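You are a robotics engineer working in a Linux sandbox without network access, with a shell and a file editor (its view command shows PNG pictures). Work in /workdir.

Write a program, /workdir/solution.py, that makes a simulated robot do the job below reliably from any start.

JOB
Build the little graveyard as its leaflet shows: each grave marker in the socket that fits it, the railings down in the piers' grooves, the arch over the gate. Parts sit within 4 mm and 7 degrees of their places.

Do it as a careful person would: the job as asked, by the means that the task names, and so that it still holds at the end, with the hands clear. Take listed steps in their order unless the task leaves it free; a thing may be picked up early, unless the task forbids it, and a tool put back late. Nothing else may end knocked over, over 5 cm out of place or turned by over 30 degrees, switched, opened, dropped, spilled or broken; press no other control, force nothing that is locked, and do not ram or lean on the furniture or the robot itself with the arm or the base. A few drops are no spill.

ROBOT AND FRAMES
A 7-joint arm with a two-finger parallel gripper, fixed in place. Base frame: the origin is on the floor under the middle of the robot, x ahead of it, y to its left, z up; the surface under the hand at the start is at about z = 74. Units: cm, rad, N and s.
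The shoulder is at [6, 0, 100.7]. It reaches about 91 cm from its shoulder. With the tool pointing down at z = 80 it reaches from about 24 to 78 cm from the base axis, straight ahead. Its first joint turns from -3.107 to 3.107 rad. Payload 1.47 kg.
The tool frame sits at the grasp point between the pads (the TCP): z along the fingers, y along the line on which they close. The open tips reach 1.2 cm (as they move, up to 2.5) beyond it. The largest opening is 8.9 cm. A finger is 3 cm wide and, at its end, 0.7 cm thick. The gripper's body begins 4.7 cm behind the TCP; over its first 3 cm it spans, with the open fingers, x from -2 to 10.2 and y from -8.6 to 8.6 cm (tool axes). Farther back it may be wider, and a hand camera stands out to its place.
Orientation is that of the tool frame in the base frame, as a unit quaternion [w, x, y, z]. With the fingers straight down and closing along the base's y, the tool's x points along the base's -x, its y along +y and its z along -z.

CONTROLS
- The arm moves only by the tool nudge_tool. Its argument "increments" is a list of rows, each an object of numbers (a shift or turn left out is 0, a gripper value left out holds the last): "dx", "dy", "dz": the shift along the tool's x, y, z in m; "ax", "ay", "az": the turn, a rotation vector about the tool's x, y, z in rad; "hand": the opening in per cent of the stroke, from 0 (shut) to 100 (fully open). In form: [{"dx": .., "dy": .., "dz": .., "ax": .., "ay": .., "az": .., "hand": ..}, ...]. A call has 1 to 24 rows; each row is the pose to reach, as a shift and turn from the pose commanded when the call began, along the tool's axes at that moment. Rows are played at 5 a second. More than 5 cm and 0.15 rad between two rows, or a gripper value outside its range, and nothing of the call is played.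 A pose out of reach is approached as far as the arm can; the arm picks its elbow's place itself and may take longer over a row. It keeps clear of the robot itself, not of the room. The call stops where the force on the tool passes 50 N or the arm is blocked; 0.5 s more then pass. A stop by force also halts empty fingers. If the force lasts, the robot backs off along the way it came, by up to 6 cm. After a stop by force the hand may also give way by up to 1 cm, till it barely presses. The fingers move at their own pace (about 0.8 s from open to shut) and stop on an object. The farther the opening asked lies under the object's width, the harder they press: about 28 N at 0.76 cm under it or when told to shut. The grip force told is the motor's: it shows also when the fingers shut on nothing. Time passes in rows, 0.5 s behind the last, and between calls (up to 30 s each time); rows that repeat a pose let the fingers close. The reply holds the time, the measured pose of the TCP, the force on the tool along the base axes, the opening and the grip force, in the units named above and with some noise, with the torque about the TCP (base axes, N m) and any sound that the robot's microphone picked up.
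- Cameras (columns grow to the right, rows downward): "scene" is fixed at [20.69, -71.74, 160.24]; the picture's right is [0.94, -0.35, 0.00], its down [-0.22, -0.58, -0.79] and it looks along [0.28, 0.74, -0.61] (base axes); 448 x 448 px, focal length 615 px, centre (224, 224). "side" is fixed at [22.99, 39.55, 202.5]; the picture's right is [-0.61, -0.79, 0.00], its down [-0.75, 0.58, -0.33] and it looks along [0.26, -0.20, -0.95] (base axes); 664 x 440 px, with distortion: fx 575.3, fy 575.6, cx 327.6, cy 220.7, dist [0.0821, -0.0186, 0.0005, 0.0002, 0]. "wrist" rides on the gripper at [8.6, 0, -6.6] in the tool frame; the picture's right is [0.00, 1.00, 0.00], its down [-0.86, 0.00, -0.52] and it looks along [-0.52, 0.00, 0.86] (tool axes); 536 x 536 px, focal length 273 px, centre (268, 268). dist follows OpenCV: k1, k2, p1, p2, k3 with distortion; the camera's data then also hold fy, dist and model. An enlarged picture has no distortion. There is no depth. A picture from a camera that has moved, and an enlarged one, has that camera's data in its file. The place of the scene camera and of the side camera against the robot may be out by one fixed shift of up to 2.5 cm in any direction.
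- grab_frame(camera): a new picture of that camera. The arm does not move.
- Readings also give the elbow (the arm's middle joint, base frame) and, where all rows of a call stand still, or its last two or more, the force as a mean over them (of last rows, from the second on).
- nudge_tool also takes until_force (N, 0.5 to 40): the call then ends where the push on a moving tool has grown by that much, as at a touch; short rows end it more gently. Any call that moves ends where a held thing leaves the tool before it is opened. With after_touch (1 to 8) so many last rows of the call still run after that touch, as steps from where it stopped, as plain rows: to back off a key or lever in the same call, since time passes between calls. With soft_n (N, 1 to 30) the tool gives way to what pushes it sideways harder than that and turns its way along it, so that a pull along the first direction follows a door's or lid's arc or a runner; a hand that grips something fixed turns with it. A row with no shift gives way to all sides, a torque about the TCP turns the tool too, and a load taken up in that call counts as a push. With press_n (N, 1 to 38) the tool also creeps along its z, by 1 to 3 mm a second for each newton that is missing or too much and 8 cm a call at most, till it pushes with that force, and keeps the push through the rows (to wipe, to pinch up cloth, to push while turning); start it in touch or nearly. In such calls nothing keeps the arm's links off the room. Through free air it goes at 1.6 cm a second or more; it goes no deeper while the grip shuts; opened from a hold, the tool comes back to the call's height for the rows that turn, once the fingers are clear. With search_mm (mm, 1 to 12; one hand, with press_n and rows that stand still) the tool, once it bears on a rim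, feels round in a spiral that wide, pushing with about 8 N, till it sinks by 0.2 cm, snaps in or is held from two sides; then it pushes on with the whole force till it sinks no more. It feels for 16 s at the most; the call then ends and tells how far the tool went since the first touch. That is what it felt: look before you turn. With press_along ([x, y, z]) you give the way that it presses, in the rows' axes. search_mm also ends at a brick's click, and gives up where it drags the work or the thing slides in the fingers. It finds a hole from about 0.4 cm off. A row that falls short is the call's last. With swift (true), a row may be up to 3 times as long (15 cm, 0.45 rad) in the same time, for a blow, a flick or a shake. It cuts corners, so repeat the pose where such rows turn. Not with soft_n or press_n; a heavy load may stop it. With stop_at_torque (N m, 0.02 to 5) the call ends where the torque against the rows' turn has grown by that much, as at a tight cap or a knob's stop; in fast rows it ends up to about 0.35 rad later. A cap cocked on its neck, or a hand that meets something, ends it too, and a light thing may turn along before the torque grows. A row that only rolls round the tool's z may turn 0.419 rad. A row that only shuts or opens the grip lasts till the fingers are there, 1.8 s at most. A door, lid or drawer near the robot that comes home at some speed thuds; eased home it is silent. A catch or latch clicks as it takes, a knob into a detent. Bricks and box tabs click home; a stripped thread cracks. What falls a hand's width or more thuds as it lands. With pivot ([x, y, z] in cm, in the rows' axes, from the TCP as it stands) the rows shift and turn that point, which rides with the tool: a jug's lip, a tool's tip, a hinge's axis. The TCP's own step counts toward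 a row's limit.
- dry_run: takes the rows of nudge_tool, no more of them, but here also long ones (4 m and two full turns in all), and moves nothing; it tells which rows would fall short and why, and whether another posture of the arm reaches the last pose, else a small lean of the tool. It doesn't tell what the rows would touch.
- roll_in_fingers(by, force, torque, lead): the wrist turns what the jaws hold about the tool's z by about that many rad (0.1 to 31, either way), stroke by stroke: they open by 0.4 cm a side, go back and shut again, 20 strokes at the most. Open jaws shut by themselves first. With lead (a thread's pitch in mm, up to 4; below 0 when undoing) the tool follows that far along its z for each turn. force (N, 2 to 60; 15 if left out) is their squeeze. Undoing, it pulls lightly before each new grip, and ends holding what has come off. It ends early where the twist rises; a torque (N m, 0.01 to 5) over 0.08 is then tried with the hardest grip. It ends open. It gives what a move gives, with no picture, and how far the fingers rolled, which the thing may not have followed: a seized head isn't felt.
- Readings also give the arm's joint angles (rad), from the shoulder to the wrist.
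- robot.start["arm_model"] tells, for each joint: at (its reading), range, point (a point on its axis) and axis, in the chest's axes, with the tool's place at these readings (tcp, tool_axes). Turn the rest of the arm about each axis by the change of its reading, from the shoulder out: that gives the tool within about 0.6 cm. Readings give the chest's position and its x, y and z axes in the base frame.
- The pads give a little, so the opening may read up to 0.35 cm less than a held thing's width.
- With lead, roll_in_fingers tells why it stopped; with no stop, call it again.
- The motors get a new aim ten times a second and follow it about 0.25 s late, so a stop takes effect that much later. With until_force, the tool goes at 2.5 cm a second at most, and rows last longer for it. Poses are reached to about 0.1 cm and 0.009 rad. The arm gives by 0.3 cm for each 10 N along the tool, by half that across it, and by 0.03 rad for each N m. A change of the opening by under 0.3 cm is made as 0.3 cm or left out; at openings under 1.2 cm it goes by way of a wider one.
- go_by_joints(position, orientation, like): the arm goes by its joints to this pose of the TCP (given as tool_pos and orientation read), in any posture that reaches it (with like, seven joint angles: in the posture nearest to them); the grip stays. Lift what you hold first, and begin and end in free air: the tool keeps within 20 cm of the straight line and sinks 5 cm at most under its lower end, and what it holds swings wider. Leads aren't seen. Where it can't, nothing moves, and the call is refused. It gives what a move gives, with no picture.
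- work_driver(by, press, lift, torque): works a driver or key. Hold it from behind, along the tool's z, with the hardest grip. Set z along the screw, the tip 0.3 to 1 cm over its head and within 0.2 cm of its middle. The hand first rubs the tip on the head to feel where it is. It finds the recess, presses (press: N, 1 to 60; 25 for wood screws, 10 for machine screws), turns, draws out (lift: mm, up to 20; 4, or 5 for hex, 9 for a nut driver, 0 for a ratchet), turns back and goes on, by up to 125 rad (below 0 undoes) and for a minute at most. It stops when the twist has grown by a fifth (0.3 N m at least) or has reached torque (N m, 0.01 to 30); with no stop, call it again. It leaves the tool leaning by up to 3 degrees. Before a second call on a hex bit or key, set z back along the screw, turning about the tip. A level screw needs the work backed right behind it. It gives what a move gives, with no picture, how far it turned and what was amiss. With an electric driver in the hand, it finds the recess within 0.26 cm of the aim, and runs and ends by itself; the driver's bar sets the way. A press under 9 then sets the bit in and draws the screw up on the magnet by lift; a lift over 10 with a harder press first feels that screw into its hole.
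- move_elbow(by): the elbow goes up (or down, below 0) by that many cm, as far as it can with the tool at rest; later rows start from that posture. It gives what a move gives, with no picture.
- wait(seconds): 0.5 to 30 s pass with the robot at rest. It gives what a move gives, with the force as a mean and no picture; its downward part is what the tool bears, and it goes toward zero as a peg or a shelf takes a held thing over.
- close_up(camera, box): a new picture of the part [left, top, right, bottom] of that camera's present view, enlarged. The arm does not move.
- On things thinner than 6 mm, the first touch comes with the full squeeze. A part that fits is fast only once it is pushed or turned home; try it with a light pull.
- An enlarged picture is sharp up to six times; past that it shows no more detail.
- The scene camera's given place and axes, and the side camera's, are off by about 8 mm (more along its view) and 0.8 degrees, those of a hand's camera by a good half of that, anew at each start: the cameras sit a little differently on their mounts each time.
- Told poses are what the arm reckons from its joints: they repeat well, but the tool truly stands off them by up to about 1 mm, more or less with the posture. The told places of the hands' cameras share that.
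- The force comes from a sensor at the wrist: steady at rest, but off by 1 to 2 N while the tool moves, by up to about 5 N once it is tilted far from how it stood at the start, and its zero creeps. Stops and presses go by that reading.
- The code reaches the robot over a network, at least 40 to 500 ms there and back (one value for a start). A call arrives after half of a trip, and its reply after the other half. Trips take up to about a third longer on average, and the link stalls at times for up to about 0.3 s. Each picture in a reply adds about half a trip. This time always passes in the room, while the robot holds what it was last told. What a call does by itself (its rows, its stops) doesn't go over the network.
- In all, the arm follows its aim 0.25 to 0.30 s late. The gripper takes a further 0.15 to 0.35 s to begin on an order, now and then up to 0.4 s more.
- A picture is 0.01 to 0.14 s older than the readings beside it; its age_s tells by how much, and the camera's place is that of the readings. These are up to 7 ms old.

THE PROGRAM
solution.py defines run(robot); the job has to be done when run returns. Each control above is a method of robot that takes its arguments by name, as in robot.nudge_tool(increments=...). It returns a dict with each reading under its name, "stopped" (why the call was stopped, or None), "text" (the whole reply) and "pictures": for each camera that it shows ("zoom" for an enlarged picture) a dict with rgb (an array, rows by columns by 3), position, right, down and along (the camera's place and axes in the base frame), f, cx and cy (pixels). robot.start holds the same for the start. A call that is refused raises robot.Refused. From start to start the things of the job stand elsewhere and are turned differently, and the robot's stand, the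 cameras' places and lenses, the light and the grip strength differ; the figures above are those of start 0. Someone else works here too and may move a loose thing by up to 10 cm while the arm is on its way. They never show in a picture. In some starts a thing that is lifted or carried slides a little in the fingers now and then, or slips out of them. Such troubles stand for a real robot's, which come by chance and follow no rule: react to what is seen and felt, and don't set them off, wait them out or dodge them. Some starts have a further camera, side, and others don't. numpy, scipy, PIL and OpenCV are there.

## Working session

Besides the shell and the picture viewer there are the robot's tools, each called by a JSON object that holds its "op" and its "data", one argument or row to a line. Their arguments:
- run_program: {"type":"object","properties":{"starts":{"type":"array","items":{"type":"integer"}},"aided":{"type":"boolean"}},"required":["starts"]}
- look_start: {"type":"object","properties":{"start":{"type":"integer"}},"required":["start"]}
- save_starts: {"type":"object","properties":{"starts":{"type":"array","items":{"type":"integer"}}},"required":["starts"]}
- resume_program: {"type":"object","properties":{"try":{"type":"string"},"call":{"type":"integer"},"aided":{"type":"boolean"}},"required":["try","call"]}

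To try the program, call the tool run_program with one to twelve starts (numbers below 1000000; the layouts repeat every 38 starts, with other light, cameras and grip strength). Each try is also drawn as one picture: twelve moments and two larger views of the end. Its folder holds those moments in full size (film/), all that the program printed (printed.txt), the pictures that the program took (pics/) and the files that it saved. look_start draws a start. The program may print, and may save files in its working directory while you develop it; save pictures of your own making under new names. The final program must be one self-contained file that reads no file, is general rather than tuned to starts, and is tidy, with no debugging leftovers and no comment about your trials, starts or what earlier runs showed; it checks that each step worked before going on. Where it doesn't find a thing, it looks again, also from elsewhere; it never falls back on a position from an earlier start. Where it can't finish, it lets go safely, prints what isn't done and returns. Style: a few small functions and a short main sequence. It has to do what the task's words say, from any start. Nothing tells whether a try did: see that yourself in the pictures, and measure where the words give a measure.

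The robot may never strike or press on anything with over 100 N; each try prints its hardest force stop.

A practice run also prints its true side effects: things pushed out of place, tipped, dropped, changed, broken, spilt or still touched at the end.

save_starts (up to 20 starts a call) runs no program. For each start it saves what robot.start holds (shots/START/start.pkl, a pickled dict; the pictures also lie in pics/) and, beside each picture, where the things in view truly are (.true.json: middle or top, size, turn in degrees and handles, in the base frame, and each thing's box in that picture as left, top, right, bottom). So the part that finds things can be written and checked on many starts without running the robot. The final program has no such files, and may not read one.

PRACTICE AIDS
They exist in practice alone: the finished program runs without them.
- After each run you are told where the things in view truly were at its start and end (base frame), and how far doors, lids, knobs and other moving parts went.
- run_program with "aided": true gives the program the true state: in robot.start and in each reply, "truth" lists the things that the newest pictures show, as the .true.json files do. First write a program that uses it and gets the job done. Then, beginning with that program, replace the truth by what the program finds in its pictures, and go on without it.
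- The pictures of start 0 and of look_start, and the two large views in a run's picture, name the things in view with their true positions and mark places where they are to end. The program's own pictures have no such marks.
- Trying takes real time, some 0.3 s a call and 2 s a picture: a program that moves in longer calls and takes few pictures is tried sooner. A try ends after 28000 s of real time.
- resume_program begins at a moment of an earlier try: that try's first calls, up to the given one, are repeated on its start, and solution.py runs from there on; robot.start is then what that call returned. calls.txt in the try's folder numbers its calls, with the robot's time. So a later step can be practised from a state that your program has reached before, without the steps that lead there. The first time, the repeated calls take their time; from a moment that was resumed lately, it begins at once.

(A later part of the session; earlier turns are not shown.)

```bash
cd /workdir && cat src/d_picture.py src/e_arm.py
```

```text
# ---------------------------------------------------------------- pictures

def camera_pose(data):
    axes = Rotation.from_matrix(np.c_[data["right"], data["down"], data["along"]])
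    return pose(data["position"], axes.as_rotvec())


def sample(image, pixels, how=cv2.INTER_LINEAR):
    """The image's values at rows by columns of pixel positions."""
    return cv2.remap(image, pixels.astype(np.float32), None, how)


def tints(rgb):
    """Purple against green, red against blue, and the brightness, all as logarithms."""
    red, green, blue = np.log(np.moveaxis(rgb, -1, 0) + 6)
    return np.stack([red + blue - 2 * green, red - blue, green], -1)


class Picture:
    """A picture of the wrist camera, taken where the arm now stands."""

    def __init__(self, data, arm):
        self.arm, self.tool, self.focal = arm, arm.pose, data["f"]
        self.middle = np.array([data["cx"], data["cy"]]) - 0.5
        self.hand = hand_at(self.tool, arm.opening)
        self.rgb = cv2.GaussianBlur(data["rgb"].astype(np.float32), (0, 0), 0.8)
        light = (cv2.GaussianBlur(self.rgb, (0, 0), 5) + 10) ** 0.6
        dx, dy = [cv2.Sobel(self.rgb, -1, i, 1 - i) / light for i in (1, 0)]
        self.slopes = np.dstack([(dx * dx - dy * dy).sum(2), 2 * (dx * dy).sum(2)])
        self.grain = np.sqrt(np.median(norm(self.slopes, axis=2)))
        self.tints, self.blurred = tints(self.rgb), {}

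    @property
    def pose(self):
        return self.tool @ self.arm.mount

    def project(self, points):
        local = apply(inv(self.pose), points)
        return local[..., :2] / np.maximum(local[..., 2:], 1e-3) * self.focal + self.middle

    def rays(self, pixels):
        return np.c_[(pixels - self.middle) / self.focal, np.ones(len(pixels))] @ self.pose[:3, :3].T

    def shows(self, points, others=()):
        """Tells which points lie in the picture and are hidden neither by the hand nor by others."""
        pixels = self.project(points)
        shown = ((pixels > 4) & (pixels < np.array(self.rgb.shape[1::-1]) - 5)).all(1)
        for thing in () if others is None else (self.hand, *others):
            shown[shown] = ~thing.hides(self.pose[:3, 3], points[shown])
        return shown

    def outline(self, thing, others=()):
        """The thing's edge points that show here, and the edges' directions in the picture."""
        shape = thing.shape
        shown = shape.outline(apply(inv(thing.pose), self.pose[:3, 3]))
        points, ahead = [apply(thing.pose, (shape.points + k * shape.along)[shown]) for k in (0, 0.01)]
        shown = self.shows(points, [other for other in others if other is not thing])
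        return points[shown], unit(self.project(ahead[shown]) - self.project(points[shown]))

    def edges(self, blur):
        """The edges' directions, of one strength and blurred by so many pixels."""
        if blur not in self.blurred:
            edges = self.slopes / (norm(self.slopes, axis=2, keepdims=True) + (4 * self.grain) ** 2)
            self.blurred[blur] = cv2.GaussianBlur(edges.astype(np.float32), (0, 0), blur)
        return self.blurred[blur]

    def match(self, thing, others, reach):
        """Looks for an edge within reach of each point of the thing's outline.

        Returns the points, the normals of the planes through the camera and the edges found,
        how clear those edges are, and the size of a pixel at each point.
        """
        points, tangents = self.outline(thing, others)
        if not len(points):
            return points, points, *np.zeros((3, 0))
        pixel = (points - self.pose[:3, 3]) @ self.pose[:3, 2] / self.focal
        span = max(2.0, reach / pixel.mean())
        steps = np.arange(-int(span) - 1, int(span) + 1.1, 0.5)
        pixels, normals = self.project(points), tangents[:, ::-1] * (1, -1)
        slopes = sample(self.slopes, pixels[:, None] + steps[:, None] * normals[:, None], cv2.INTER_CUBIC)
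        strength = np.sqrt(np.maximum((slopes * doubled(normals)[:, None]).sum(2), 0))
        before, middle, after = strength[:, :-2], strength[:, 1:-1], strength[:, 2:]
        merit = np.sqrt(middle) * np.exp(-(steps[1:-1] / span) ** 2) * (middle >= np.maximum(before, after))
        best = np.arange(len(points)), merit.argmax(1)
        bend = np.minimum(before + after - 2 * middle, -1e-9)[best]
        offset = steps[1:-1][best[1]] + np.clip((before - after)[best] / bend / 4, -0.5, 0.5)
        found = pixels + offset[:, None] * normals
        clear = np.clip(middle[best] * (merit[best] > 0) / self.grain / 2 - 0.75, 0, 1)
        return points, unit(np.cross(self.rays(found), self.rays(found + tangents))), clear, rarity(tangents), pixel


def doubled(normals):
    """Directions at twice their angle, so that an edge and its reverse are the same."""
    x, y = normals[..., 0], normals[..., 1]
    return np.stack([x * x - y * y, 2 * x * y], -1)


def rarity(tangents):
    """Weights that give the few edges across a thing about as much say as the many along it."""
    bins = np.round(np.arctan2(*tangents.T) * 4 / np.pi).astype(int) % 4
    weights = 1 / (15 + np.bincount(bins)[bins])
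    return weights / weights.mean()


def lever_rows(frame, points, planes):
    """How the points' distances from their planes change as frame shifts and turns."""
    return np.c_[planes, np.cross(points - frame[:3, 3], planes)] @ np.kron(np.eye(2), frame[:3, :3])


def fit(things, pictures, others, frame, spread, reach=0.2, mount_spread=(1e-5,) * 6):
    """Moves the things as one, and with mount_spread the camera, till their edges lie on the pictures'.

    spread tells how far they may shift along and turn about the axes of frame.
    Returns the share of their outline that was found.
    """
    arm = pictures[0].arm
    relative, mount = [inv(frame) @ thing.pose for thing in things], arm.mount
    stiffness = np.diag(1 / np.square([*spread, *mount_spread]))
    change = np.zeros(12)
    for span in np.geomspace(reach, 0.05, 7):
        found = []
        for picture, thing in product(pictures, things):
            points, planes, clear, weights, pixel = picture.match(thing, others, span)
            rows = np.c_[lever_rows(frame, points, planes), -lever_rows(picture.pose, points, planes)]
            found.append((rows, ((points - picture.pose[:3, 3]) * planes).sum(1), clear * weights, pixel))
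        rows, misses, clear, pixel = map(np.concatenate, zip(*found))
        noise, step = np.maximum(span / 3, 0.6 * pixel), np.zeros(12)
        for _ in range(4):
            weighted = rows.T * clear / (noise ** 2 + (misses + rows @ step) ** 2) / 4
            step = -np.linalg.solve(weighted @ rows + stiffness, weighted @ misses + stiffness @ change)
        change += step
        for thing, place in zip(things, relative):
            thing.pose = frame @ pose(change[:3], change[3:6]) @ place
        arm.mount = mount @ pose(change[6:9], change[9:])
    return (clear * (abs(misses + rows @ step) < np.maximum(0.04, pixel))).sum() / max(len(clear), 40)


def scan(thing, pictures, others, frame, moves, blur):
    """Gives the thing that one of the moves (poses in frame) which best lays its outline on edges."""
    moves = frame @ moves @ inv(frame)
    scores, count = np.zeros(len(moves)), 0
    for picture in pictures:
        points, tangents = picture.outline(thing, others)
        if len(points) < 10:
            continue
        every = 1 + len(points) // 120
        points, tangents = points[::every], tangents[::every]
        edges = picture.edges(max(1, round(2 * blur * picture.focal / norm(thing.centre - picture.pose[:3, 3]))) / 2)
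        scores -= (sample(edges, picture.project(apply(moves, points))) * doubled(tangents)).sum(2) @ rarity(tangents)
        count += len(points)
    thing.pose = moves[scores.argmax()] @ thing.pose
    return scores.max() / max(count, 60)


def lay(thing, pictures, others, frame, searches, spread, blur):
    """Fits the thing after each search, a set of moves; a later one has to show clearly better.

    Returns the share of the thing's outline that was found.
    """
    best, start = -1.0, thing.pose
    for moves in searches:
        guess = replace(thing, pose=start)
        scan(guess, pictures, others, frame, moves, blur)
        share = fit([guess], pictures, others, frame, spread, 2 * blur + 0.03)
        if share > best + 0.06:
            best, thing.pose = share, guess.pose
    return best


def grid(**spans):
    """All poses made of the given shifts x, y, z and turns a, b, c, each as a limit and a step."""
    axes = [np.arange(-round(spans[k][0] / spans[k][1]), round(spans[k][0] / spans[k][1]) + 1) * spans[k][1]
            if k in spans else [0.0] for k in "xyzabc"]
    moves = np.array(list(product(*axes)))
    return pose(moves[:, :3], moves[:, 3:])


def jitter(shape, size, count):
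    """Random poses in a shape's frame that move it by about size; the first leaves it be."""
    moves = RANDOM.normal(0, size, (count, 6)) * (np.arange(count) > 0)[:, None]
    levers = np.sqrt(shape.extent @ shape.extent - shape.extent ** 2)
    return pose(shape.centre) @ pose(moves[:, :3], 1.3 * moves[:, 3:] / levers) @ pose(-shape.centre)


# ---------------------------------------------------------------- the arm

class Arm:
    """The robot, with its measured pose, the pose it was last sent to, and its camera's mount."""

    def __init__(self, robot):
        self.robot = robot
        self.read(robot.start)
        self.aimed, self.shut = self.pose, False
        self.mount = inv(self.pose) @ camera_pose(robot.start["pictures"]["wrist"])

    def read(self, reply):
        w, x, y, z = reply["orientation"]
        self.pose = pose(reply["tool_pos"], Rotation.from_quat([x, y, z, w]).as_rotvec())
        self.opening, self.force = max(0.0, reply["width"]), np.array(reply["wrist_force"])
        self.joints = reply["joint angles"]
        return reply

    def rows(self, poses, **more):
        moves = [inv(self.aimed) @ goal for goal in poses]
        return [dict(zip(("dx", "dy", "dz", "ax", "ay", "az"), map(float, (*m[:3, 3] / 100, *turn_of(m)))), **more)
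                for m in moves]

    def nudge(self, goals, step, opening=None, rest=0, **options):
        """Goes through the goals; returns why the arm stopped, if it did."""
        poses = [p for a, b in zip((self.aimed, *goals), goals) for p in path(a, b, step)]
        poses += poses[-1:] * rest
        more = {} if opening is None else {"hand": float(min(100, 100 * opening / STROKE))}
        for first in range(0, len(poses), 24):
            batch = poses[first:first + 24]
            stopped = self.read(self.robot.nudge_tool(increments=self.rows(batch, **more), **options))["stopped"]
            self.aimed = self.pose if stopped else batch[-1]
            if stopped:
                return stopped

    def move(self, *goals, opening=None):
        """Goes through the goals in free air."""
        for way in (goals, goals[-1:]):
            stopped = self.nudge(way, 3.5, opening, rest=2)
            if stopped:
                raise Trouble(f"a move was stopped: {stopped}")
            miss = inv(self.aimed) @ self.pose
            if norm(miss[:3, 3]) < 0.2 and norm(turn_of(miss)) < 0.02:
                self.aimed = self.aimed @ pose(0.25 * miss[:3, 3], 0.25 * turn_of(miss))
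                return
            self.aimed = self.pose
        if norm((self.pose - goals[-1])[:3, 3]) > 0.6:
            raise Trouble("a move fell short")

    def travel(self, goal, opening=None):
        """A long move, first up to the goal's height; then the elbow comes back up if it has swung aside."""
        self.move(within_reach(raised(self.aimed, max(0, (goal - self.aimed)[2, 3]))), goal, opening=opening)
        if abs(self.joints[2]) > 0.35:
            self.read(self.robot.move_elbow(by=20))
            self.aimed = self.pose
            self.move(goal)

    def feel(self, *goals, force=6.0, step=0.5):
        """Goes through the goals till something pushes back; tells whether it did."""
        return bool(self.nudge(goals, step, until_force=force))

    def grip(self, opening):
        self.nudge([self.aimed], 1, opening, rest=5)
        self.shut = opening == 0

    def unwind(self, goal, opening=None):
        """Goes to a pose in free air with the elbow straight up."""
        x, y, z, w = map(float, Rotation.from_matrix(goal[:3, :3]).as_quat())
        like = [float(bearing(goal[:3, 3])), 0, 0, 1.9, 0, 1.2, float(lean_and_roll(goal)[1])]
        try:
            self.read(self.robot.go_by_joints(position=goal[:3, 3].tolist(), orientation=[w, x, y, z], like=like))
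            self.aimed = self.pose
        except self.robot.Refused:
            pass
        self.move(goal, opening=opening)

    def look(self, points=None, margin=1.0):
        """A picture of the wrist camera, enlarged to show the points with a margin."""
        box = [48, 0, 488, 440]
        if points is not None:
            local = apply(inv(self.pose @ self.mount), points)
            pixels = np.clip(local[:, :2] / np.maximum(local[:, 2:], 1) * 273 + 268, 0, 536)
            size = int(np.clip(np.ptp(pixels, axis=0).max() + 2 * margin * 273 / local[:, 2].mean(), 90, 500))
            left, top = np.clip((pixels.min(0) + pixels.max(0) - size) / 2, 0, 536 - size).astype(int).tolist()
            box = [left, top, left + size, top + size]
        return Picture(self.robot.close_up(camera="wrist", box=box)["pictures"]["zoom"], self)
```

```bash
cd /workdir && cat src/f_plan.py
```

```text
# ---------------------------------------------------------------- planning

TILTS = pose(turn=np.outer(np.radians(np.arange(-180, 180, 10)), ACROSS))
LEANS = np.radians([0, -10, 10, -20, 20])
PAD_SPOTS = [(0, 1.0), (0, 0.5), (0, 0.2)]
PAD_SPOTS += [(side * aside, depth) for aside, depth in ((0.9, 0.55), (1.15, 0.35), (1.32, 0.17)) for side in SIDES]
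LEAST_GAP, GOOD_GAP = 0.2, 0.65
STANDING = [upright(0, 0, 0, yaw) for yaw in (0, np.pi / 2)]
ON_EDGE, FLAT = [[pose(turn=side * np.pi / 2 * ACROSS) @ posture for side in SIDES] for posture in STANDING]


@dataclass
class Plan:
    hold: np.ndarray    # the tool's pose in the frame of the held part
    width: float
    depth: float        # so far the fingertips reach past the grip's point
    lean: float         # by so much the closing fingers tip the part
    cost: float
    goal: np.ndarray = None
    entries: list = None

    @property
    def opening(self):
        return min(STROKE, self.width + 1.4 + 5 * abs(self.lean))

    @cached_property
    def approach(self):
        """The tool's pose in the frame of the part before the fingers close."""
        pads = pose((tip_reach(self.width) - self.depth) * UP)
        return self.hold @ pads @ pose(turn=(self.lean, 0, 0)) @ inv(pads)


@lru_cache(None)
def grasps(kind):
    """All ways to hold a part, as plans that still lack a goal."""
    found = []
    for (rank, (direction, width, point)), (aside, depth) in product(enumerate(kind.grips), PAD_SPOTS):
        frames = pose(point) @ aligned(ACROSS, direction) @ np.vstack([TILTS, TILTS @ pose(turn=np.pi * UP)])
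        holds = frames @ pose((aside, 0, depth - tip_reach(width)))
        leans = LEANS if width < 2.1 and depth > 0.5 else LEANS[:1]
        cost = 0.15 * rank + 0.7 * (1 / depth - 1)
        found += [Plan(hold, width, depth, lean, cost + 4 * abs(lean)) for hold, lean in product(holds, leans)]
    return found


def way_out(scene, tool, held=None):
    """Poses from tool up to the carrying height; an empty hand first backs off along its fingers."""
    tops = [scene.ground.pose[2, 3] + 9.3] + [part.corners[:, 2].max() for part in scene.parts if scene.built(part)]
    rise = max(3.0, max(tops) + 1.7 - min(hand_at(tool, 2).bottom, held.bottom if held else np.inf))
    back = np.zeros(3) if held else tool[:3, 2] * (-1, -1, 0) / max(-tool[2, 2], 0.5)
    return [within_reach(pose(height * UP + min(height, 4) * back) @ tool)
            for height in np.linspace(0, rise, int(rise / 1.5) + 2)]


def gaps(scene, part, place, tool, plan):
    """Yields the clearances on the ways to and from tool, with the part resting at place and with it held.

    The fingertips may come down to the fixed tops, and the part may start in touch with others.
    """
    fixed = [Thing(thing.shape, raised(thing.pose, -0.3)) for thing in scene.fixed()]
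    others, resting = [other for other in scene.parts if other is not part], Thing(part.shape, place)
    yield from map(hand_at(tool, plan.opening).gap, [*fixed, resting, *others])
    yield from map(hand_at(tool, plan.width).gap, [*fixed, *others])
    yield GOOD_GAP * (hand_at(plan.hold, plan.width + 0.4).gap(Thing(part.shape, np.eye(4))) > 0)
    for empty in way_out(scene, tool)[1:]:
        yield from map(hand_at(empty, plan.opening).gap, [*fixed, resting, *others])
    loose = [other for other in scene.loose() if other is not part]
    for loaded in way_out(scene, tool, resting):
        yield from map(hand_at(loaded, plan.width).gap, [*fixed, *others])
        held = Thing(part.shape, loaded @ inv(plan.hold))
        yield from (held.gap(other) + 0.4 * (place is part.pose) for other in loose)


def room(scene, part, place, tool, plan, wanted):
    """The least of those clearances; it stops at one that is less than wanted."""
    least = GOOD_GAP
    for gap in gaps(scene, part, place, tool, plan):
        least = min(least, gap)
        if least < wanted:
            break
    return least


def strain(tools):
    """For each pose, a cost for leaning and for nearing the limits of the arm."""
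    lean, roll = lean_and_roll(tools)
    lean, spare = norm(lean, axis=-1), spare_reach(tools)
    roll = abs(roll) + 0.6 * np.maximum(0, lean - 0.4)
    cost = lean + np.maximum(0, lean - 0.5) + np.maximum(0, roll - 2) + 0.2 * np.maximum(0, 2.5 - spare)
    return np.where((spare > 0.8) & (roll < 2.75) & (lean < 1.12), cost, np.inf)


def best_plan(scene, part, places, entries):
    """The best way to bring the part to one of the places, or None."""
    firm = scene.holds(part)
    plans = [plan for plan in grasps(part.kind) if (part.pose @ plan.approach)[2, 2] < -0.4 and not (firm and plan.lean)]
    goals = [place @ turn for place in places for turn in part.kind.turns]
    picks = part.pose @ [plan.approach for plan in plans]
    puts = np.reshape(goals, (-1, 1, 4, 4)) @ [plan.hold for plan in plans]
    low_camera = 2 * np.maximum(0, -puts[..., 2, 0] - 0.4)
    costs = [plan.cost for plan in plans] + strain(picks) + strain(puts) + low_camera
    best, lowest, rooms = None, 100.0, {}
    for g, p in zip(*np.unravel_index(np.argsort(costs, axis=None, kind="stable"), costs.shape)):
        wanted = max(LEAST_GAP, GOOD_GAP - (lowest - 0.1 - costs[g, p]) / 4)
        if wanted > GOOD_GAP:
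            break
        if p not in rooms:
            rooms[p] = room(scene, part, part.pose, picks[p], plans[p], wanted)
        if rooms[p] >= wanted:
            least = min(rooms[p], room(scene, part, goals[g], puts[g, p], replace(plans[p], lean=0), wanted))
            if least >= wanted:
                best = replace(plans[p], goal=goals[g], entries=entries)
                lowest = costs[g, p] + 4 * (GOOD_GAP - least)
    return best


def due(scene):
    """The kinds of the first step of the leaflet that is not done."""
    steps = ([kind for kind in step if scene.free(scene.places(kind))] for step in STEPS)
    return next(filter(None, steps), [])


def stations(scene, kind):
    """Where a part is put on its way: upright or, failing that, lying handily; each with its entries."""
    if kind in (RAILING, GATE):
        return (scene.holders(kind), [HOLDER]), (scene.on_mat(kind, FLAT), [])
    return (scene.on_mat(kind, STANDING), []), (scene.on_mat(kind, FLAT + ON_EDGE), [])


def errands(scene):
    """Yields parts with places to bring them to, the most useful first."""
    loose = sorted(scene.loose(), key=lambda part: part.kind not in due(scene))
    for part in loose:
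        if part.kind in due(scene):
            yield part, scene.free(scene.places(part.kind)), part.kind.entries
    for part in loose:
        for places, entries in stations(scene, part.kind):
            if any(part.sits_at(place, 1.0) for place in places):
                break
            yield part, scene.free(places), entries


def next_move(scene):
    for part, places, entries in errands(scene):
        plan = best_plan(scene, part, places, entries)
        if plan:
            return part, plan
    raise Trouble("no part that is due can be taken")
```

```bash
cd /workdir && cat src/g_find.py
```

```text
# ---------------------------------------------------------------- finding the ground and the parts

GROUND_HEIGHT = 74 - TABLE_TOP
CORNER, CELL, CELLS = np.array([-42, -28, TABLE_TOP + 0.2]), 0.4, (210, 128, 26)
CALIBRATION = [(32, -1.6, (0, 0, 0)), (32, 0, (0, 0, 0)), (32, 1.6, (0, 0, 0)),
               (24, 1.6, (0.3, -0.2, 0)), (24, 0, (0, -0.3, 0)), (24, -1.6, (0.3, 0, 0))]


def grass_patch(picture):
    """The largest patch of grass colour: its pose as the ground's, its two sides and its tints."""
    purple, warmth, _ = np.moveaxis(picture.tints, -1, 0)
    mask = ((purple + warmth < 0.04) & (purple - warmth < -0.5) & (warmth > 0.1)).astype(np.uint8)
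    mask = cv2.morphologyEx(mask, cv2.MORPH_OPEN, np.ones((5, 5)))
    patches = cv2.findContours(mask, cv2.RETR_EXTERNAL, cv2.CHAIN_APPROX_SIMPLE)[0]
    if not patches:
        raise Trouble("no grass shows")
    rays, eye = picture.rays(max(patches, key=cv2.contourArea)[:, 0]), picture.pose[:3, 3]
    points = eye + rays * (GROUND_HEIGHT - eye[2]) / np.minimum(rays[:, 2:], -0.2)
    middle, sides, angle = cv2.minAreaRect(points[:, :2].astype(np.float32))
    yaw = np.radians(angle + 90 * (sides[0] < sides[1]))
    return upright(*middle, GROUND_HEIGHT, yaw), sorted(sides), np.median(picture.tints[mask > 0], axis=0)


def spot_ground(arm, direction):
    """Looks for the ground in that direction from the robot; returns the scene."""
    target = np.array([56 * np.cos(direction), 56 * np.sin(direction), GROUND_HEIGHT])
    for distance in (44, 36):
        arm.unwind(viewpoint(target, distance, 0), STROKE)
        picture = arm.look()
        place, sides, grass = grass_patch(picture)
        target = place[:3, 3]
    if not np.allclose(sides, (16, 26), rtol=0.2):
        raise Trouble("the ground does not show")
    ways = [Thing(GROUND, place @ upright(0, 0, 0, yaw)) for yaw in (0, np.pi)]
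    moves = grid(x=(1, 0.1), y=(1, 0.1), z=(2, 0.5), c=(0.03, 0.015))
    return Scene(max(ways, key=lambda way: scan(way, [picture], [], place, moves, 0.1)), grass)


def calibrate(arm, ground):
    """Measures the ground from all sides, and with it where the camera sits on the hand."""
    pictures, rows, seen = [], [], []
    for view in CALIBRATION:
        arm.move(viewpoint(ground.pose[:3, 3], *view))
        picture, copy = arm.look(ground.corners), replace(ground)
        scan(copy, [picture], [], ground.pose, grid(x=(2.8, 0.2), y=(2.8, 0.2), z=(1.2, 0.4)), 0.15)
        fit([copy], [picture], [], ground.pose, (1, 1, 1, 0.01, 0.01, 0.03), 0.4)
        pictures.append(picture)
        rows.append(np.c_[np.eye(3), -picture.pose[:3, :3]])
        seen.append(copy.pose[:3, 3] - ground.pose[:3, 3])
    shifts = np.linalg.lstsq(np.vstack(rows), np.concatenate(seen), rcond=None)[0]
    ground.pose, arm.mount = pose(shifts[:3]) @ ground.pose, arm.mount @ pose(shifts[3:])
    for reach in (0.8, 0.2):
        share = fit([ground], pictures, [], ground.pose, (1, 1, 1, 1e-4, 1e-4, 0.05), reach, (0.5,) * 3 + (0.01,) * 3)
    if share < 0.65:
        raise Trouble("the ground could not be measured")


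def find_ground(arm):
    for direction in (0, 0.5, -0.5, 1.1, -1.1, 0):
        try:
            scene = spot_ground(arm, direction)
            calibrate(arm, scene.ground)
            return scene
        except Trouble as trouble:
            print(trouble)
    raise Trouble("the graveyard's ground was not found")


def coloured(scene, kind, pictures, points, others):
    """For each point, the share of the pictures that show it in the kind's colour."""
    low, high = np.moveaxis(kind.colour, 2, 0)[:, :, None] + scene.grass
    votes, views = np.zeros((2, len(points)))
    for picture in pictures:
        shown = picture.shows(points, others)
        u, v = picture.project(points[shown]).round().astype(int).T
        votes[shown] += ((picture.tints[v, u] > low) & (picture.tints[v, u] < high)).all(2).any(0)
        views += shown
    return votes / np.maximum(views, 3.5)


def colour_field(scene, kind, pictures):
    """For each cell of the space over the table, how much it stands out in the kind's colour."""
    points = apply(scene.ground.pose, CORNER + CELL * np.indices(CELLS).reshape(3, -1).T)
    field = coloured(scene, kind, pictures, points, None)
    likely = field > 0.2
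    chunks = np.array_split(points[likely], 1 + likely.sum() // 20000)
    field[likely] = np.concatenate([coloured(scene, kind, pictures, chunk, scene.things()) for chunk in chunks])
    field = field.reshape(CELLS)
    return np.maximum(0, field - ndimage.uniform_filter(field, (25, 25, 1)))


def spots(scene, field):
    """The places where the field is densest."""
    peaks = ndimage.gaussian_filter(field ** 2, 2)
    peaks -= ndimage.gaussian_filter(peaks, (8, 8, 0))
    cells = np.argwhere(peaks == ndimage.maximum_filter(peaks, (13, 13, 51)))
    return apply(scene.ground.pose, CORNER + CELL * cells[np.argsort(-peaks[tuple(cells.T)])[:6]])


def guesses(scene, kind, field, spot):
    """Parts near spot that fill cells of their colour and leave those round them empty."""
    def flaw(places):
        cells = (apply(inv(scene.ground.pose) @ places, kind.shape.probes.reshape(-1, 3)) - CORNER) / CELL
        inside, outside = np.split(ndimage.map_coordinates(field, cells.T, order=1), 2)
        return outside.mean(0) - inside.mean(0)

    places = pose(RANDOM.normal(spot, 1.3, (10000, 3)), Rotation.random(10000, RANDOM).as_rotvec())
    places = places @ pose(-kind.shape.centre)
    places = places[np.argsort(flaw(places))[:80]]
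    for size in (0.8, 0.5, 0.3, 0.2):
        places = np.array([moved[flaw(moved).argmin()] for moved in places[:, None] @ jitter(kind.shape, size, 100)])
    parts = []
    for place in places[np.argsort(flaw(places))]:
        if len(parts) < 24 and not any(part.sits_at(place, 0.8) for part in parts):
            parts.append(Part(kind.shape, place, kind))
    return parts


def measure(scene, part, pictures, searches, spread):
    """Fits a part to the pictures; tells from 0 to 1 how well its outline and its colour show."""
    others = scene.things(part)
    share = lay(part, pictures, others, pose(part.centre), searches, spread, 0.09)
    inside, outside = [coloured(scene, part.kind, pictures, points, others).mean()
                       for points in apply(part.pose, part.shape.probes)]
    return share * min(1.0, (inside - outside) / 0.35)


def sift(scene, parts, pictures):
    """Lays the guessed parts on the pictures; returns the one that shows best, and how well it does."""
    for size, keep in ((0.4, 16), (0.25, 8), (0.12, 4)):
        moves = jitter(parts[0].shape, size, 800)
        parts = sorted(parts, key=lambda part: -scan(part, pictures, scene.things(), part.pose, moves, 0.6 * size))[:keep]
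    scores = [measure(scene, part, pictures, [grid()], (0.2,) * 3 + (0.06,) * 3) for part in parts]
    return parts[np.argmax(scores)], max(scores)


def likenesses(part):
    """The part as it is, rolled onto its next side, and turned end over end."""
    centre = part.shape.centre
    turns = [pose(turn=a * LENGTHWISE) @ pose(turn=c * UP) for a in (0, np.pi) for c in (0, np.pi / 2)]
    return [replace(part, pose=part.pose @ pose(centre + shift * UP) @ turn @ pose(-centre))
            for turn, shift in product(turns, (0, -0.8, 0.8))]


def examine(arm, scene, kinds, spot):
    """Looks closely at a spot from four sides; a part of those kinds that shows there joins the scene."""
    pictures = []
    for roll in np.array([2.1, 0.7, -0.7, -2.1]) * np.copysign(1, arm.joints[6]):
        arm.travel(viewpoint(spot, 30, roll))
        pictures.append(arm.look(spot[None], 7.5))
    field = colour_field(scene, kinds[0], pictures)
    rough = [sift(scene, guesses(scene, kind, field, spot), pictures)[0] for kind in kinds]
    part, score = max((sift(scene, likenesses(part), pictures) for part in rough), key=lambda found: found[1])
    if score > 0.52:
        scene.parts.append(part)


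def search(arm, scene, kind, pictures):
    """Examines the spots at which the pictures hint at a part of that kind, while one is lacking."""
    field = colour_field(scene, kind, pictures)
    for spot in spots(scene, field):
        if not scene.lacks(kind):
            break
        part, score = sift(scene, guesses(scene, kind, field, spot), pictures)
        if score > 0.25:
            alike = [other for other in KINDS if other.colour is kind.colour and scene.lacks(other)]
            examine(arm, scene, alike, part.centre)


def recognise(scene, pictures):
    """Adds to the scene the parts that stand in their places or holders."""
    searches, spread = [grid(), raised(grid(z=(0.7, 0.1)), 1.1)], (0.1, 0.1, 0.05, 0.02, 0.02, 0.03)
    for kind in KINDS:
        for place in scene.places(kind) + scene.holders(kind):
            part = Part(kind.shape, place, kind)
            if scene.lacks(kind) and all(norm(part.centre - other.centre) > 1.5 for other in scene.parts):
                if measure(scene, part, pictures, searches, spread) > 0.35:
                    scene.parts.append(part)


def survey(arm, scene):
    """Finds all parts anew. Looks over the table from several sides, and from more while one is lacking."""
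    scene.parts, pictures = [], []
    for y, rolls in ((3, (-1.5, 0, 1.5)), (-14, (-0.8, 0.8)), (14, (-2.2, 2.2))):
        for number, x in enumerate((-21, 0, 21)):
            for roll in rolls[::1 - number % 2 * 2]:
                arm.travel(viewpoint(scene.at(x, y, BOARD_TOP)[:3, 3], 35, roll), opening=STROKE)
                pictures.append(arm.look())
        recognise(scene, pictures)
        for kind in filter(scene.lacks, KINDS):
            search(arm, scene, kind, pictures)
        if not any(map(scene.lacks, KINDS)):
            break
```

```bash
cd /workdir && cat src/h_work.py; cat dev_log.py; cat dev_drop2.py; cat ed.py
```

```text
# ---------------------------------------------------------------- the work

ROUNDS, MOVES = 14, 25
PECKS = (0, 0, 0.08, -0.08, 0.16, -0.16, 0.25, -0.25)


def confirm(arm, scene, part, slack):
    """Measures a resting part in a new picture; it may be off by slack."""
    pictures, spread = [arm.look(part.corners, 1 + slack)], (0.3, 0.3, 0.02, 0.004, 0.004, 0.05)
    moves = grid(x=(slack, slack / 8), y=(slack, slack / 8), c=(slack / 4, slack / 16))
    if lay(part, pictures, scene.things(part), pose(part.centre), [grid(), moves], spread, 0.04) < 0.5:
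        raise Trouble(f"the {part.kind.name} is not where it was")


def deepen(arm, plan):
    """Sinks the fingertips as far as the top under them allows once they have closed."""
    advance = (tip_reach(plan.opening) - tip_reach(plan.width)) * arm.pose[2, 2]
    before = arm.pose
    arm.feel(raised(arm.aimed, -0.25 - advance), force=3, step=0.05)
    arm.move(raised(arm.pose, advance + 0.04))
    plan.hold = plan.hold @ inv(before) @ arm.pose


def pick(arm, scene, part, plan):
    arm.travel(way_out(scene, part.pose @ plan.approach)[-1], opening=plan.opening)
    confirm(arm, scene, part, 0.4)
    way = way_out(scene, part.pose @ plan.approach)
    arm.move(way[-1])
    arm.feel(*way[::-1])
    if norm((arm.pose - way[0])[:3, 3]) > 0.5:
        raise Trouble(f"the fingers met something at the {part.kind.name}")
    confirm(arm, scene, part, 0.2)
    arm.move(part.pose @ plan.approach)
    if plan.depth < 0.5:
        deepen(arm, plan)
    arm.grip(0)
    if abs(arm.opening + 0.1 - plan.width) > 0.3:
        arm.grip(plan.opening)
        raise Trouble(f"the {part.kind.name} was not gripped")
    part.pose = arm.pose @ inv(plan.hold)
    arm.move(*way_out(scene, arm.aimed, part))


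def sight(arm, scene, part, plan):
    """Measures how the part sits in the fingers, where it may have slid and turned; returns the picture."""
    part.pose = arm.pose @ inv(plan.hold)
    picture = arm.look(part.corners, 1.5)
    pads = arm.pose @ pose((tip_reach(plan.width) - plan.depth) * UP, (0, np.arctan2(*-arm.pose[2, [0, 2]]), 0))
    searches = [grid(), raised(grid(z=(1, 0.05), b=(0.2, 0.015)), 0.5), grid(x=(0.4, 0.1), z=(0.4, 0.1), b=(0.3, 0.02))]
    if lay(part, [picture], scene.things(part), pads, searches, (0.03, 0.04, 0.1, 0.006, 0.01, 0.01), 0.06) < 0.4:
        raise Trouble(f"the {part.kind.name} does not show in the fingers")
    plan.hold = inv(part.pose) @ picture.tool
    return picture


def aim(scene, part, plan, picture):
    """The part's goal as it shows in the picture, free of the arm's own error."""
    site = scene.fixed()[:2] + [replace(other) for other in scene.parts if other is not part and scene.built(other)]
    fit(site, [picture], [part, *site], plan.goal, (0.1, 0.1, 0.01, 1e-4, 1e-4, 5e-4), 0.15)
    return site[0].pose @ inv(scene.ground.pose) @ plan.goal


def lower(arm, plan, goal, height, force, step):
    """Lowers the held part till it is that high over goal or is stopped; returns how high it then is."""
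    arm.feel(raised(goal, height) @ plan.hold, force=force, step=step)
    if arm.opening < plan.width - 0.35:
        raise Trouble("the part left the fingers")
    return (arm.pose @ inv(plan.hold) - goal)[2, 3]


def enter(arm, scene, part, plan, entry, goal):
    """Leads the part into the guide that it meets at that height; returns its goal as last seen."""
    force = 12 if plan.width > 0.8 and plan.depth > 0.5 else 6
    for peck in PECKS:
        lower(arm, plan, goal, entry + 0.4, 5, 0.5)
        if entry == plan.entries[0] or part.kind is RAILING:
            goal = aim(scene, part, plan, sight(arm, scene, part, plan))
        shifted = pose(peck * unit(arm.pose[:3, 0] * (1, 1, 0))) @ goal
        lower(arm, plan, shifted, entry + 0.3, 5, 0.1)
        if lower(arm, plan, shifted, entry - 0.9, force, 0.1) < entry - 0.5:
            return shifted
    raise Trouble(f"the {part.kind.name} does not go in")


def put(arm, scene, part, plan):
    arm.travel(way_out(scene, plan.goal @ plan.hold, Thing(part.shape, plan.goal))[-1])
    sight(arm, scene, part, plan)
    goal, force = plan.goal, 10 if plan.entries and plan.depth > 0.5 else 4
    for entry in plan.entries:
        goal = enter(arm, scene, part, plan, entry, goal)
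    if min(plan.entries, default=np.inf) > 2:
        lower(arm, plan, goal, 0.5, force, 0.3)
    lower(arm, plan, goal, -0.7, force, 0.1)
    arm.grip(plan.width + 1.0)
    part.pose = plan.goal
    arm.move(*way_out(scene, arm.aimed))


def check_seat(arm, scene, part):
    goal, pictures, spread = part.pose, [arm.look(part.corners, 2)], (0.05, 0.05, 0.03, 0.01, 0.01, 0.02)
    beside = grid(x=(0.2, 0.05), y=(0.2, 0.05))
    above = raised(grid(x=(0.1, 0.05), y=(0.1, 0.05), z=(0.7, 0.05)), 1.1)
    if lay(part, pictures, scene.things(part), goal, [beside, above], spread, 0.04) < 0.45 or not part.sits_at(goal, 0.35):
        raise Trouble(f"the {part.kind.name} does not sit in its place")
    part.pose = goal


def check_station(arm, scene, part):
    scene.parts.remove(part)
    examine(arm, scene, [part.kind], part.centre)
    if scene.lacks(part.kind):
        raise Trouble(f"the {part.kind.name} is not where it was put")


def advance(arm, scene):
    """Builds in a part that is due, or brings one to where it can be taken better."""
    part, plan = next_move(scene)
    pick(arm, scene, part, plan)
    put(arm, scene, part, plan)
    check = check_seat if scene.built(part) else check_station
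    check(arm, scene, part)


def let_go(arm, scene):
    """Sets down on the mat whatever the fingers hold, and brings the open hand up."""
    if arm.shut and arm.opening > 0.15:
        spot = max((scene.at(x, MAT_Y, TABLE_TOP)[:3, 3] for x in MAT_XS),
                   key=lambda spot: min(12, 12, *(norm(part.centre - spot) for part in scene.parts)))
        low = upright(*spot, bearing(spot) - bearing(arm.pose[:3, 3])) @ pose(-arm.pose[:3, 3]) @ arm.pose
        low = raised(low, spot[2] + 0.2 - hand_at(low, arm.opening).bottom)
        arm.travel(within_reach(raised(low, 21)))
        arm.feel(raised(low, 15), low, force=4, step=0.3)
    arm.grip(min(STROKE, arm.opening + 1))
    arm.move(*way_out(scene, arm.pose))


def build(arm, scene):
    for _ in range(ROUNDS):
        try:
            let_go(arm, scene)
            survey(arm, scene)
            if not due(scene):
                return
            for _ in range(MOVES):
                if due(scene):
                    advance(arm, scene)
        except (Trouble, arm.robot.Refused) as trouble:
            print(trouble)
    try:
        let_go(arm, scene)
    finally:
        raise Trouble("these parts are not in place: " + ", ".join(kind.name for kind in due(scene)))


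def run(robot):
    arm = Arm(robot)
    try:
        build(arm, find_ground(arm))
    except (Trouble, robot.Refused) as trouble:
        print("Not done:", trouble)


import os, pickle, time, inspect, builtins
np.set_printoptions(suppress=True,linewidth=200)
_N=[0]; _fit=fit; _LOG=[]; _TR=[None]; _OUT=open('log.txt','w'); _T0=time.time()
_NAMES={'grave cross':CROSS,'pointed obelisk':OBELISK,'round headstone':HEADSTONE,'tall gate pier':TALL_PIER,'short corner pier':SHORT_PIER,'fence railing':RAILING,'graveyard gate':GATE,'gate arch':ARCH}
def say(*a): builtins.print(*a,file=_OUT,flush=True)
_SAID=[]
def print(*a): say('PRINT',*a); _SAID.append(' '.join(map(str,a))[:110])
def _true(part):
    T=[t for t in (_TR[0] or []) if _NAMES.get(t['name']) is part.kind]
    if not T: return ''
    t=min(T,key=lambda t:norm(np.array(t['centre'])-part.centre))
    return f"| true-est {(np.array(t['centre'])-part.centre).round(2)} tilt {t.get('tilt')} est {np.degrees(np.arccos(np.clip(part.pose[2,2],-1,1))):.1f} yaw {(t['yaw']-np.degrees(np.arctan2(part.pose[1,0],part.pose[0,0]))+30)%60-30:.0f}"
def fit(things,pictures,others,frame,spread,*a,**k):
    who=inspect.stack()[1].function
    if who=='lay': who=inspect.stack()[2].function
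    before=things[0].pose.copy()
    r=_fit(things,pictures,others,frame,spread,*a,**k)
    d=inv(frame)@things[0].pose@inv(before)@frame
    name=things[0].kind.name if isinstance(things[0],Part) else 'site'
    if who!='measure': say(f'   fit p{len(_LOG)-1} {who} {name} share {r:.2f} d {d[:3,3].round(2)} {np.degrees(turn_of(d)).round(1)} at {things[0].pose[:3,3].round(2)}',_true(things[0]) if name!='site' and who!='measure' else '')
    if who!='measure': _LOG[-1].setdefault('fits',[]).append((who,name,before,things[0].pose.copy(),r,[(o.kind.name,o.pose) for o in others if isinstance(o,Part)]))
    return r
_pinit=Picture.__init__
def _pi(self,data,arm):
    _pinit(self,data,arm)
    _LOG.append(dict(tool=arm.pose,opening=arm.opening,mount=arm.mount,who=[f.function for f in inspect.stack()[2:6]],t=arm.t,truth=_TR[0],data={k:(cv2.imencode('.png',v)[1] if k=='rgb' else v) for k,v in data.items()}))
Picture.__init__=_pi
_nudge=Arm.nudge
def _nu(self,goals,step,opening=None,rest=0,**o):
    r=_nudge(self,goals,step,opening,rest,**o)
    e=(self.pose-goals[-1])[:3,3]
    say(f'  t{self.t:.0f} c{_N[0]} {inspect.stack()[2].function} op {opening} uf {o.get("until_force")} -> {self.pose[:3,3].round(2)} err {e.round(2)} rot {np.degrees(norm(turn_of(inv(self.pose)@goals[-1]))):.1f} F {self.force.round(1)} w {self.opening:.2f} q3567 {np.array(self.joints)[[2,4,5,6]].round(1)}','TOUCH' if r and 'as much as was asked' in r else r or '',self.snd)
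    return r
Arm.nudge=_nu
_read=Arm.read
def _re(self,reply):
    self.t=reply.get('t',0); self.snd=reply.get('heard','')
    return _read(self,reply)
Arm.read=_re
_sight=sight
def sight(arm,scene,part,plan):
    h=plan.hold.copy()
    try: return _sight(arm,scene,part,plan)
    finally:
        d=inv(h)@plan.hold
        say('   slide',(-d[:3,3]).round(2),np.degrees(-turn_of(d)).round(1),_true(part))
        if norm(d[:3,3])>.15: _SAID.append(f'slide {part.kind.name} {(-d[:3,3]).round(1)} {np.degrees(-turn_of(d)).round()}')
_lower=lower
def lower(arm,plan,goal,height,force,step):
    h=_lower(arm,plan,goal,height,force,step); say(f'   lower to {height:.2f} got {h:.2f}')
    if h>height+.4 and height>-.5: _SAID.append(f'rim{h:.1f}')
    return h
_pick=pick
def pick(arm,scene,part,plan):
    f=lambda t:f"lean {np.degrees(norm(lean_and_roll(t)[0])):.0f} roll {lean_and_roll(t)[1]:.1f} cam {t[2,0]:.1f}"
    tier='A' if any(norm((plan.goal-p)[:3,3])<.1 for p in scene.places(part.kind)) else 'B' if plan.goal[2,2]>.9 else 'D'
    tilt=np.degrees(np.arccos(np.clip(part.pose[2,2],-1,1)))
    say('==',part.kind.name,tier,part.centre.round(1),f'tilt {tilt:.0f} w',plan.width,'d',plan.depth,'tip',round(plan.lean,2),'pick',f(part.pose@plan.approach),'put',f(plan.goal@plan.hold),'goal',plan.goal[:3,3].round(1),'call',_N[0],f'[{time.time()-_T0:.0f}s]')
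    _SAID.append(part.kind.name[:3].upper()+(f'({tier} t{tilt:.0f} w{plan.width} d{plan.depth})' if tier!='A' or tilt>8 else ''))
    return _pick(arm,scene,part,plan)
_survey=survey
def survey(arm,scene):
    say('== survey call',_N[0],f'[{time.time()-_T0:.0f}s]')
    _survey(arm,scene)
    for p in scene.parts: say('  FOUND',p.kind.name,p.centre.round(2),'up',p.pose[2,:3].round(2),'built' if scene.built(p) else '',_true(p))
    _SAID.append(f'S{len(scene.parts)}/{sum(map(scene.built,scene.parts))}')
_recognise=recognise
def recognise(scene,pictures):
    _recognise(scene,pictures)
    _LOG[-1]['scene']=(scene.ground.pose,scene.grass,len(pictures),[(p.kind.name,p.pose) for p in scene.parts])
_sift=sift
def sift(scene,parts,pictures):
    p,v=_sift(scene,parts,pictures); say(f'   sift p{len(_LOG)-1} {inspect.stack()[1].function} {p.kind.name} {v:.2f} at {p.centre.round(1)}',_true(p)); return p,v
class _Robot:
    def __init__(s,r): s.r=r; s.start=r.start if 'wrist' in r.start.get('pictures',{}) else {**r.start,**r.grab_frame(camera='wrist')}; s.Refused=r.Refused
    def __getattr__(s,n):
        def f(**k):
            _N[0]+=1
            r=getattr(s.r,n)(**k)
            if r.get('truth') and r.get('pictures'): _TR[0]=r['truth']
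            return r
        return f
_run=run
def run(robot):
    try: _run(_Robot(robot))
    except Exception:
        import traceback; say(traceback.format_exc()); _SAID.append('CRASH '+traceback.format_exc()[-300:])
    pickle.dump(_LOG,open('log.pkl','wb')); builtins.print('; '.join(_SAID),f'[{time.time()-_T0:.0f}s]')


_put=put; _DR=[]
def put(arm,scene,part,plan):
    """practice only: let go of some parts on their way"""
    if not _DR:
        rng=np.random.default_rng(int(abs(scene.grass).sum()*1e6))
        _DR.extend([rng,[KINDS[i] for i in rng.choice(8,NDROP,replace=False,p=np.array(PDROP)/sum(PDROP))]])
    rng,todo=_DR
    if part.kind not in todo: return _put(arm,scene,part,plan)
    todo.remove(part.kind)
    top=way_out(scene, plan.goal @ plan.hold, Thing(part.shape, plan.goal))[-1]
    if rng.random()<.25:
        arm.move(pose((*rng.normal(0,.4,2),-rng.uniform(0,5)),(0,0,0))@arm.aimed@pose(turn=rng.normal(0,.05,3)))
    else:
        way=path(arm.aimed,top,3.5); n=rng.integers(len(way))
        poses=way[:n+4]; rows=arm.rows(poses)[:24]
        for r in rows[max(0,min(n,20)-1):]: r['hand']=float(min(100,100*(plan.width+1.5)/STROKE))
        arm.read(arm.robot.nudge_tool(increments=rows)); arm.aimed=arm.pose
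    arm.grip(plan.width+1.5)
    raise Trouble('DROP')
NDROP=2; PDROP=[1,1,1,1,1,3,2,1]
def sub(f,a,b):
    f='/workdir/src/'+[x for x in __import__('os').listdir('/workdir/src') if x.startswith(f)][0] if len(f)==1 else f
    s=open(f).read(); assert s.count(a)==1,(f,s.count(a),a); open(f,'w').write(s.replace(a,b))
```

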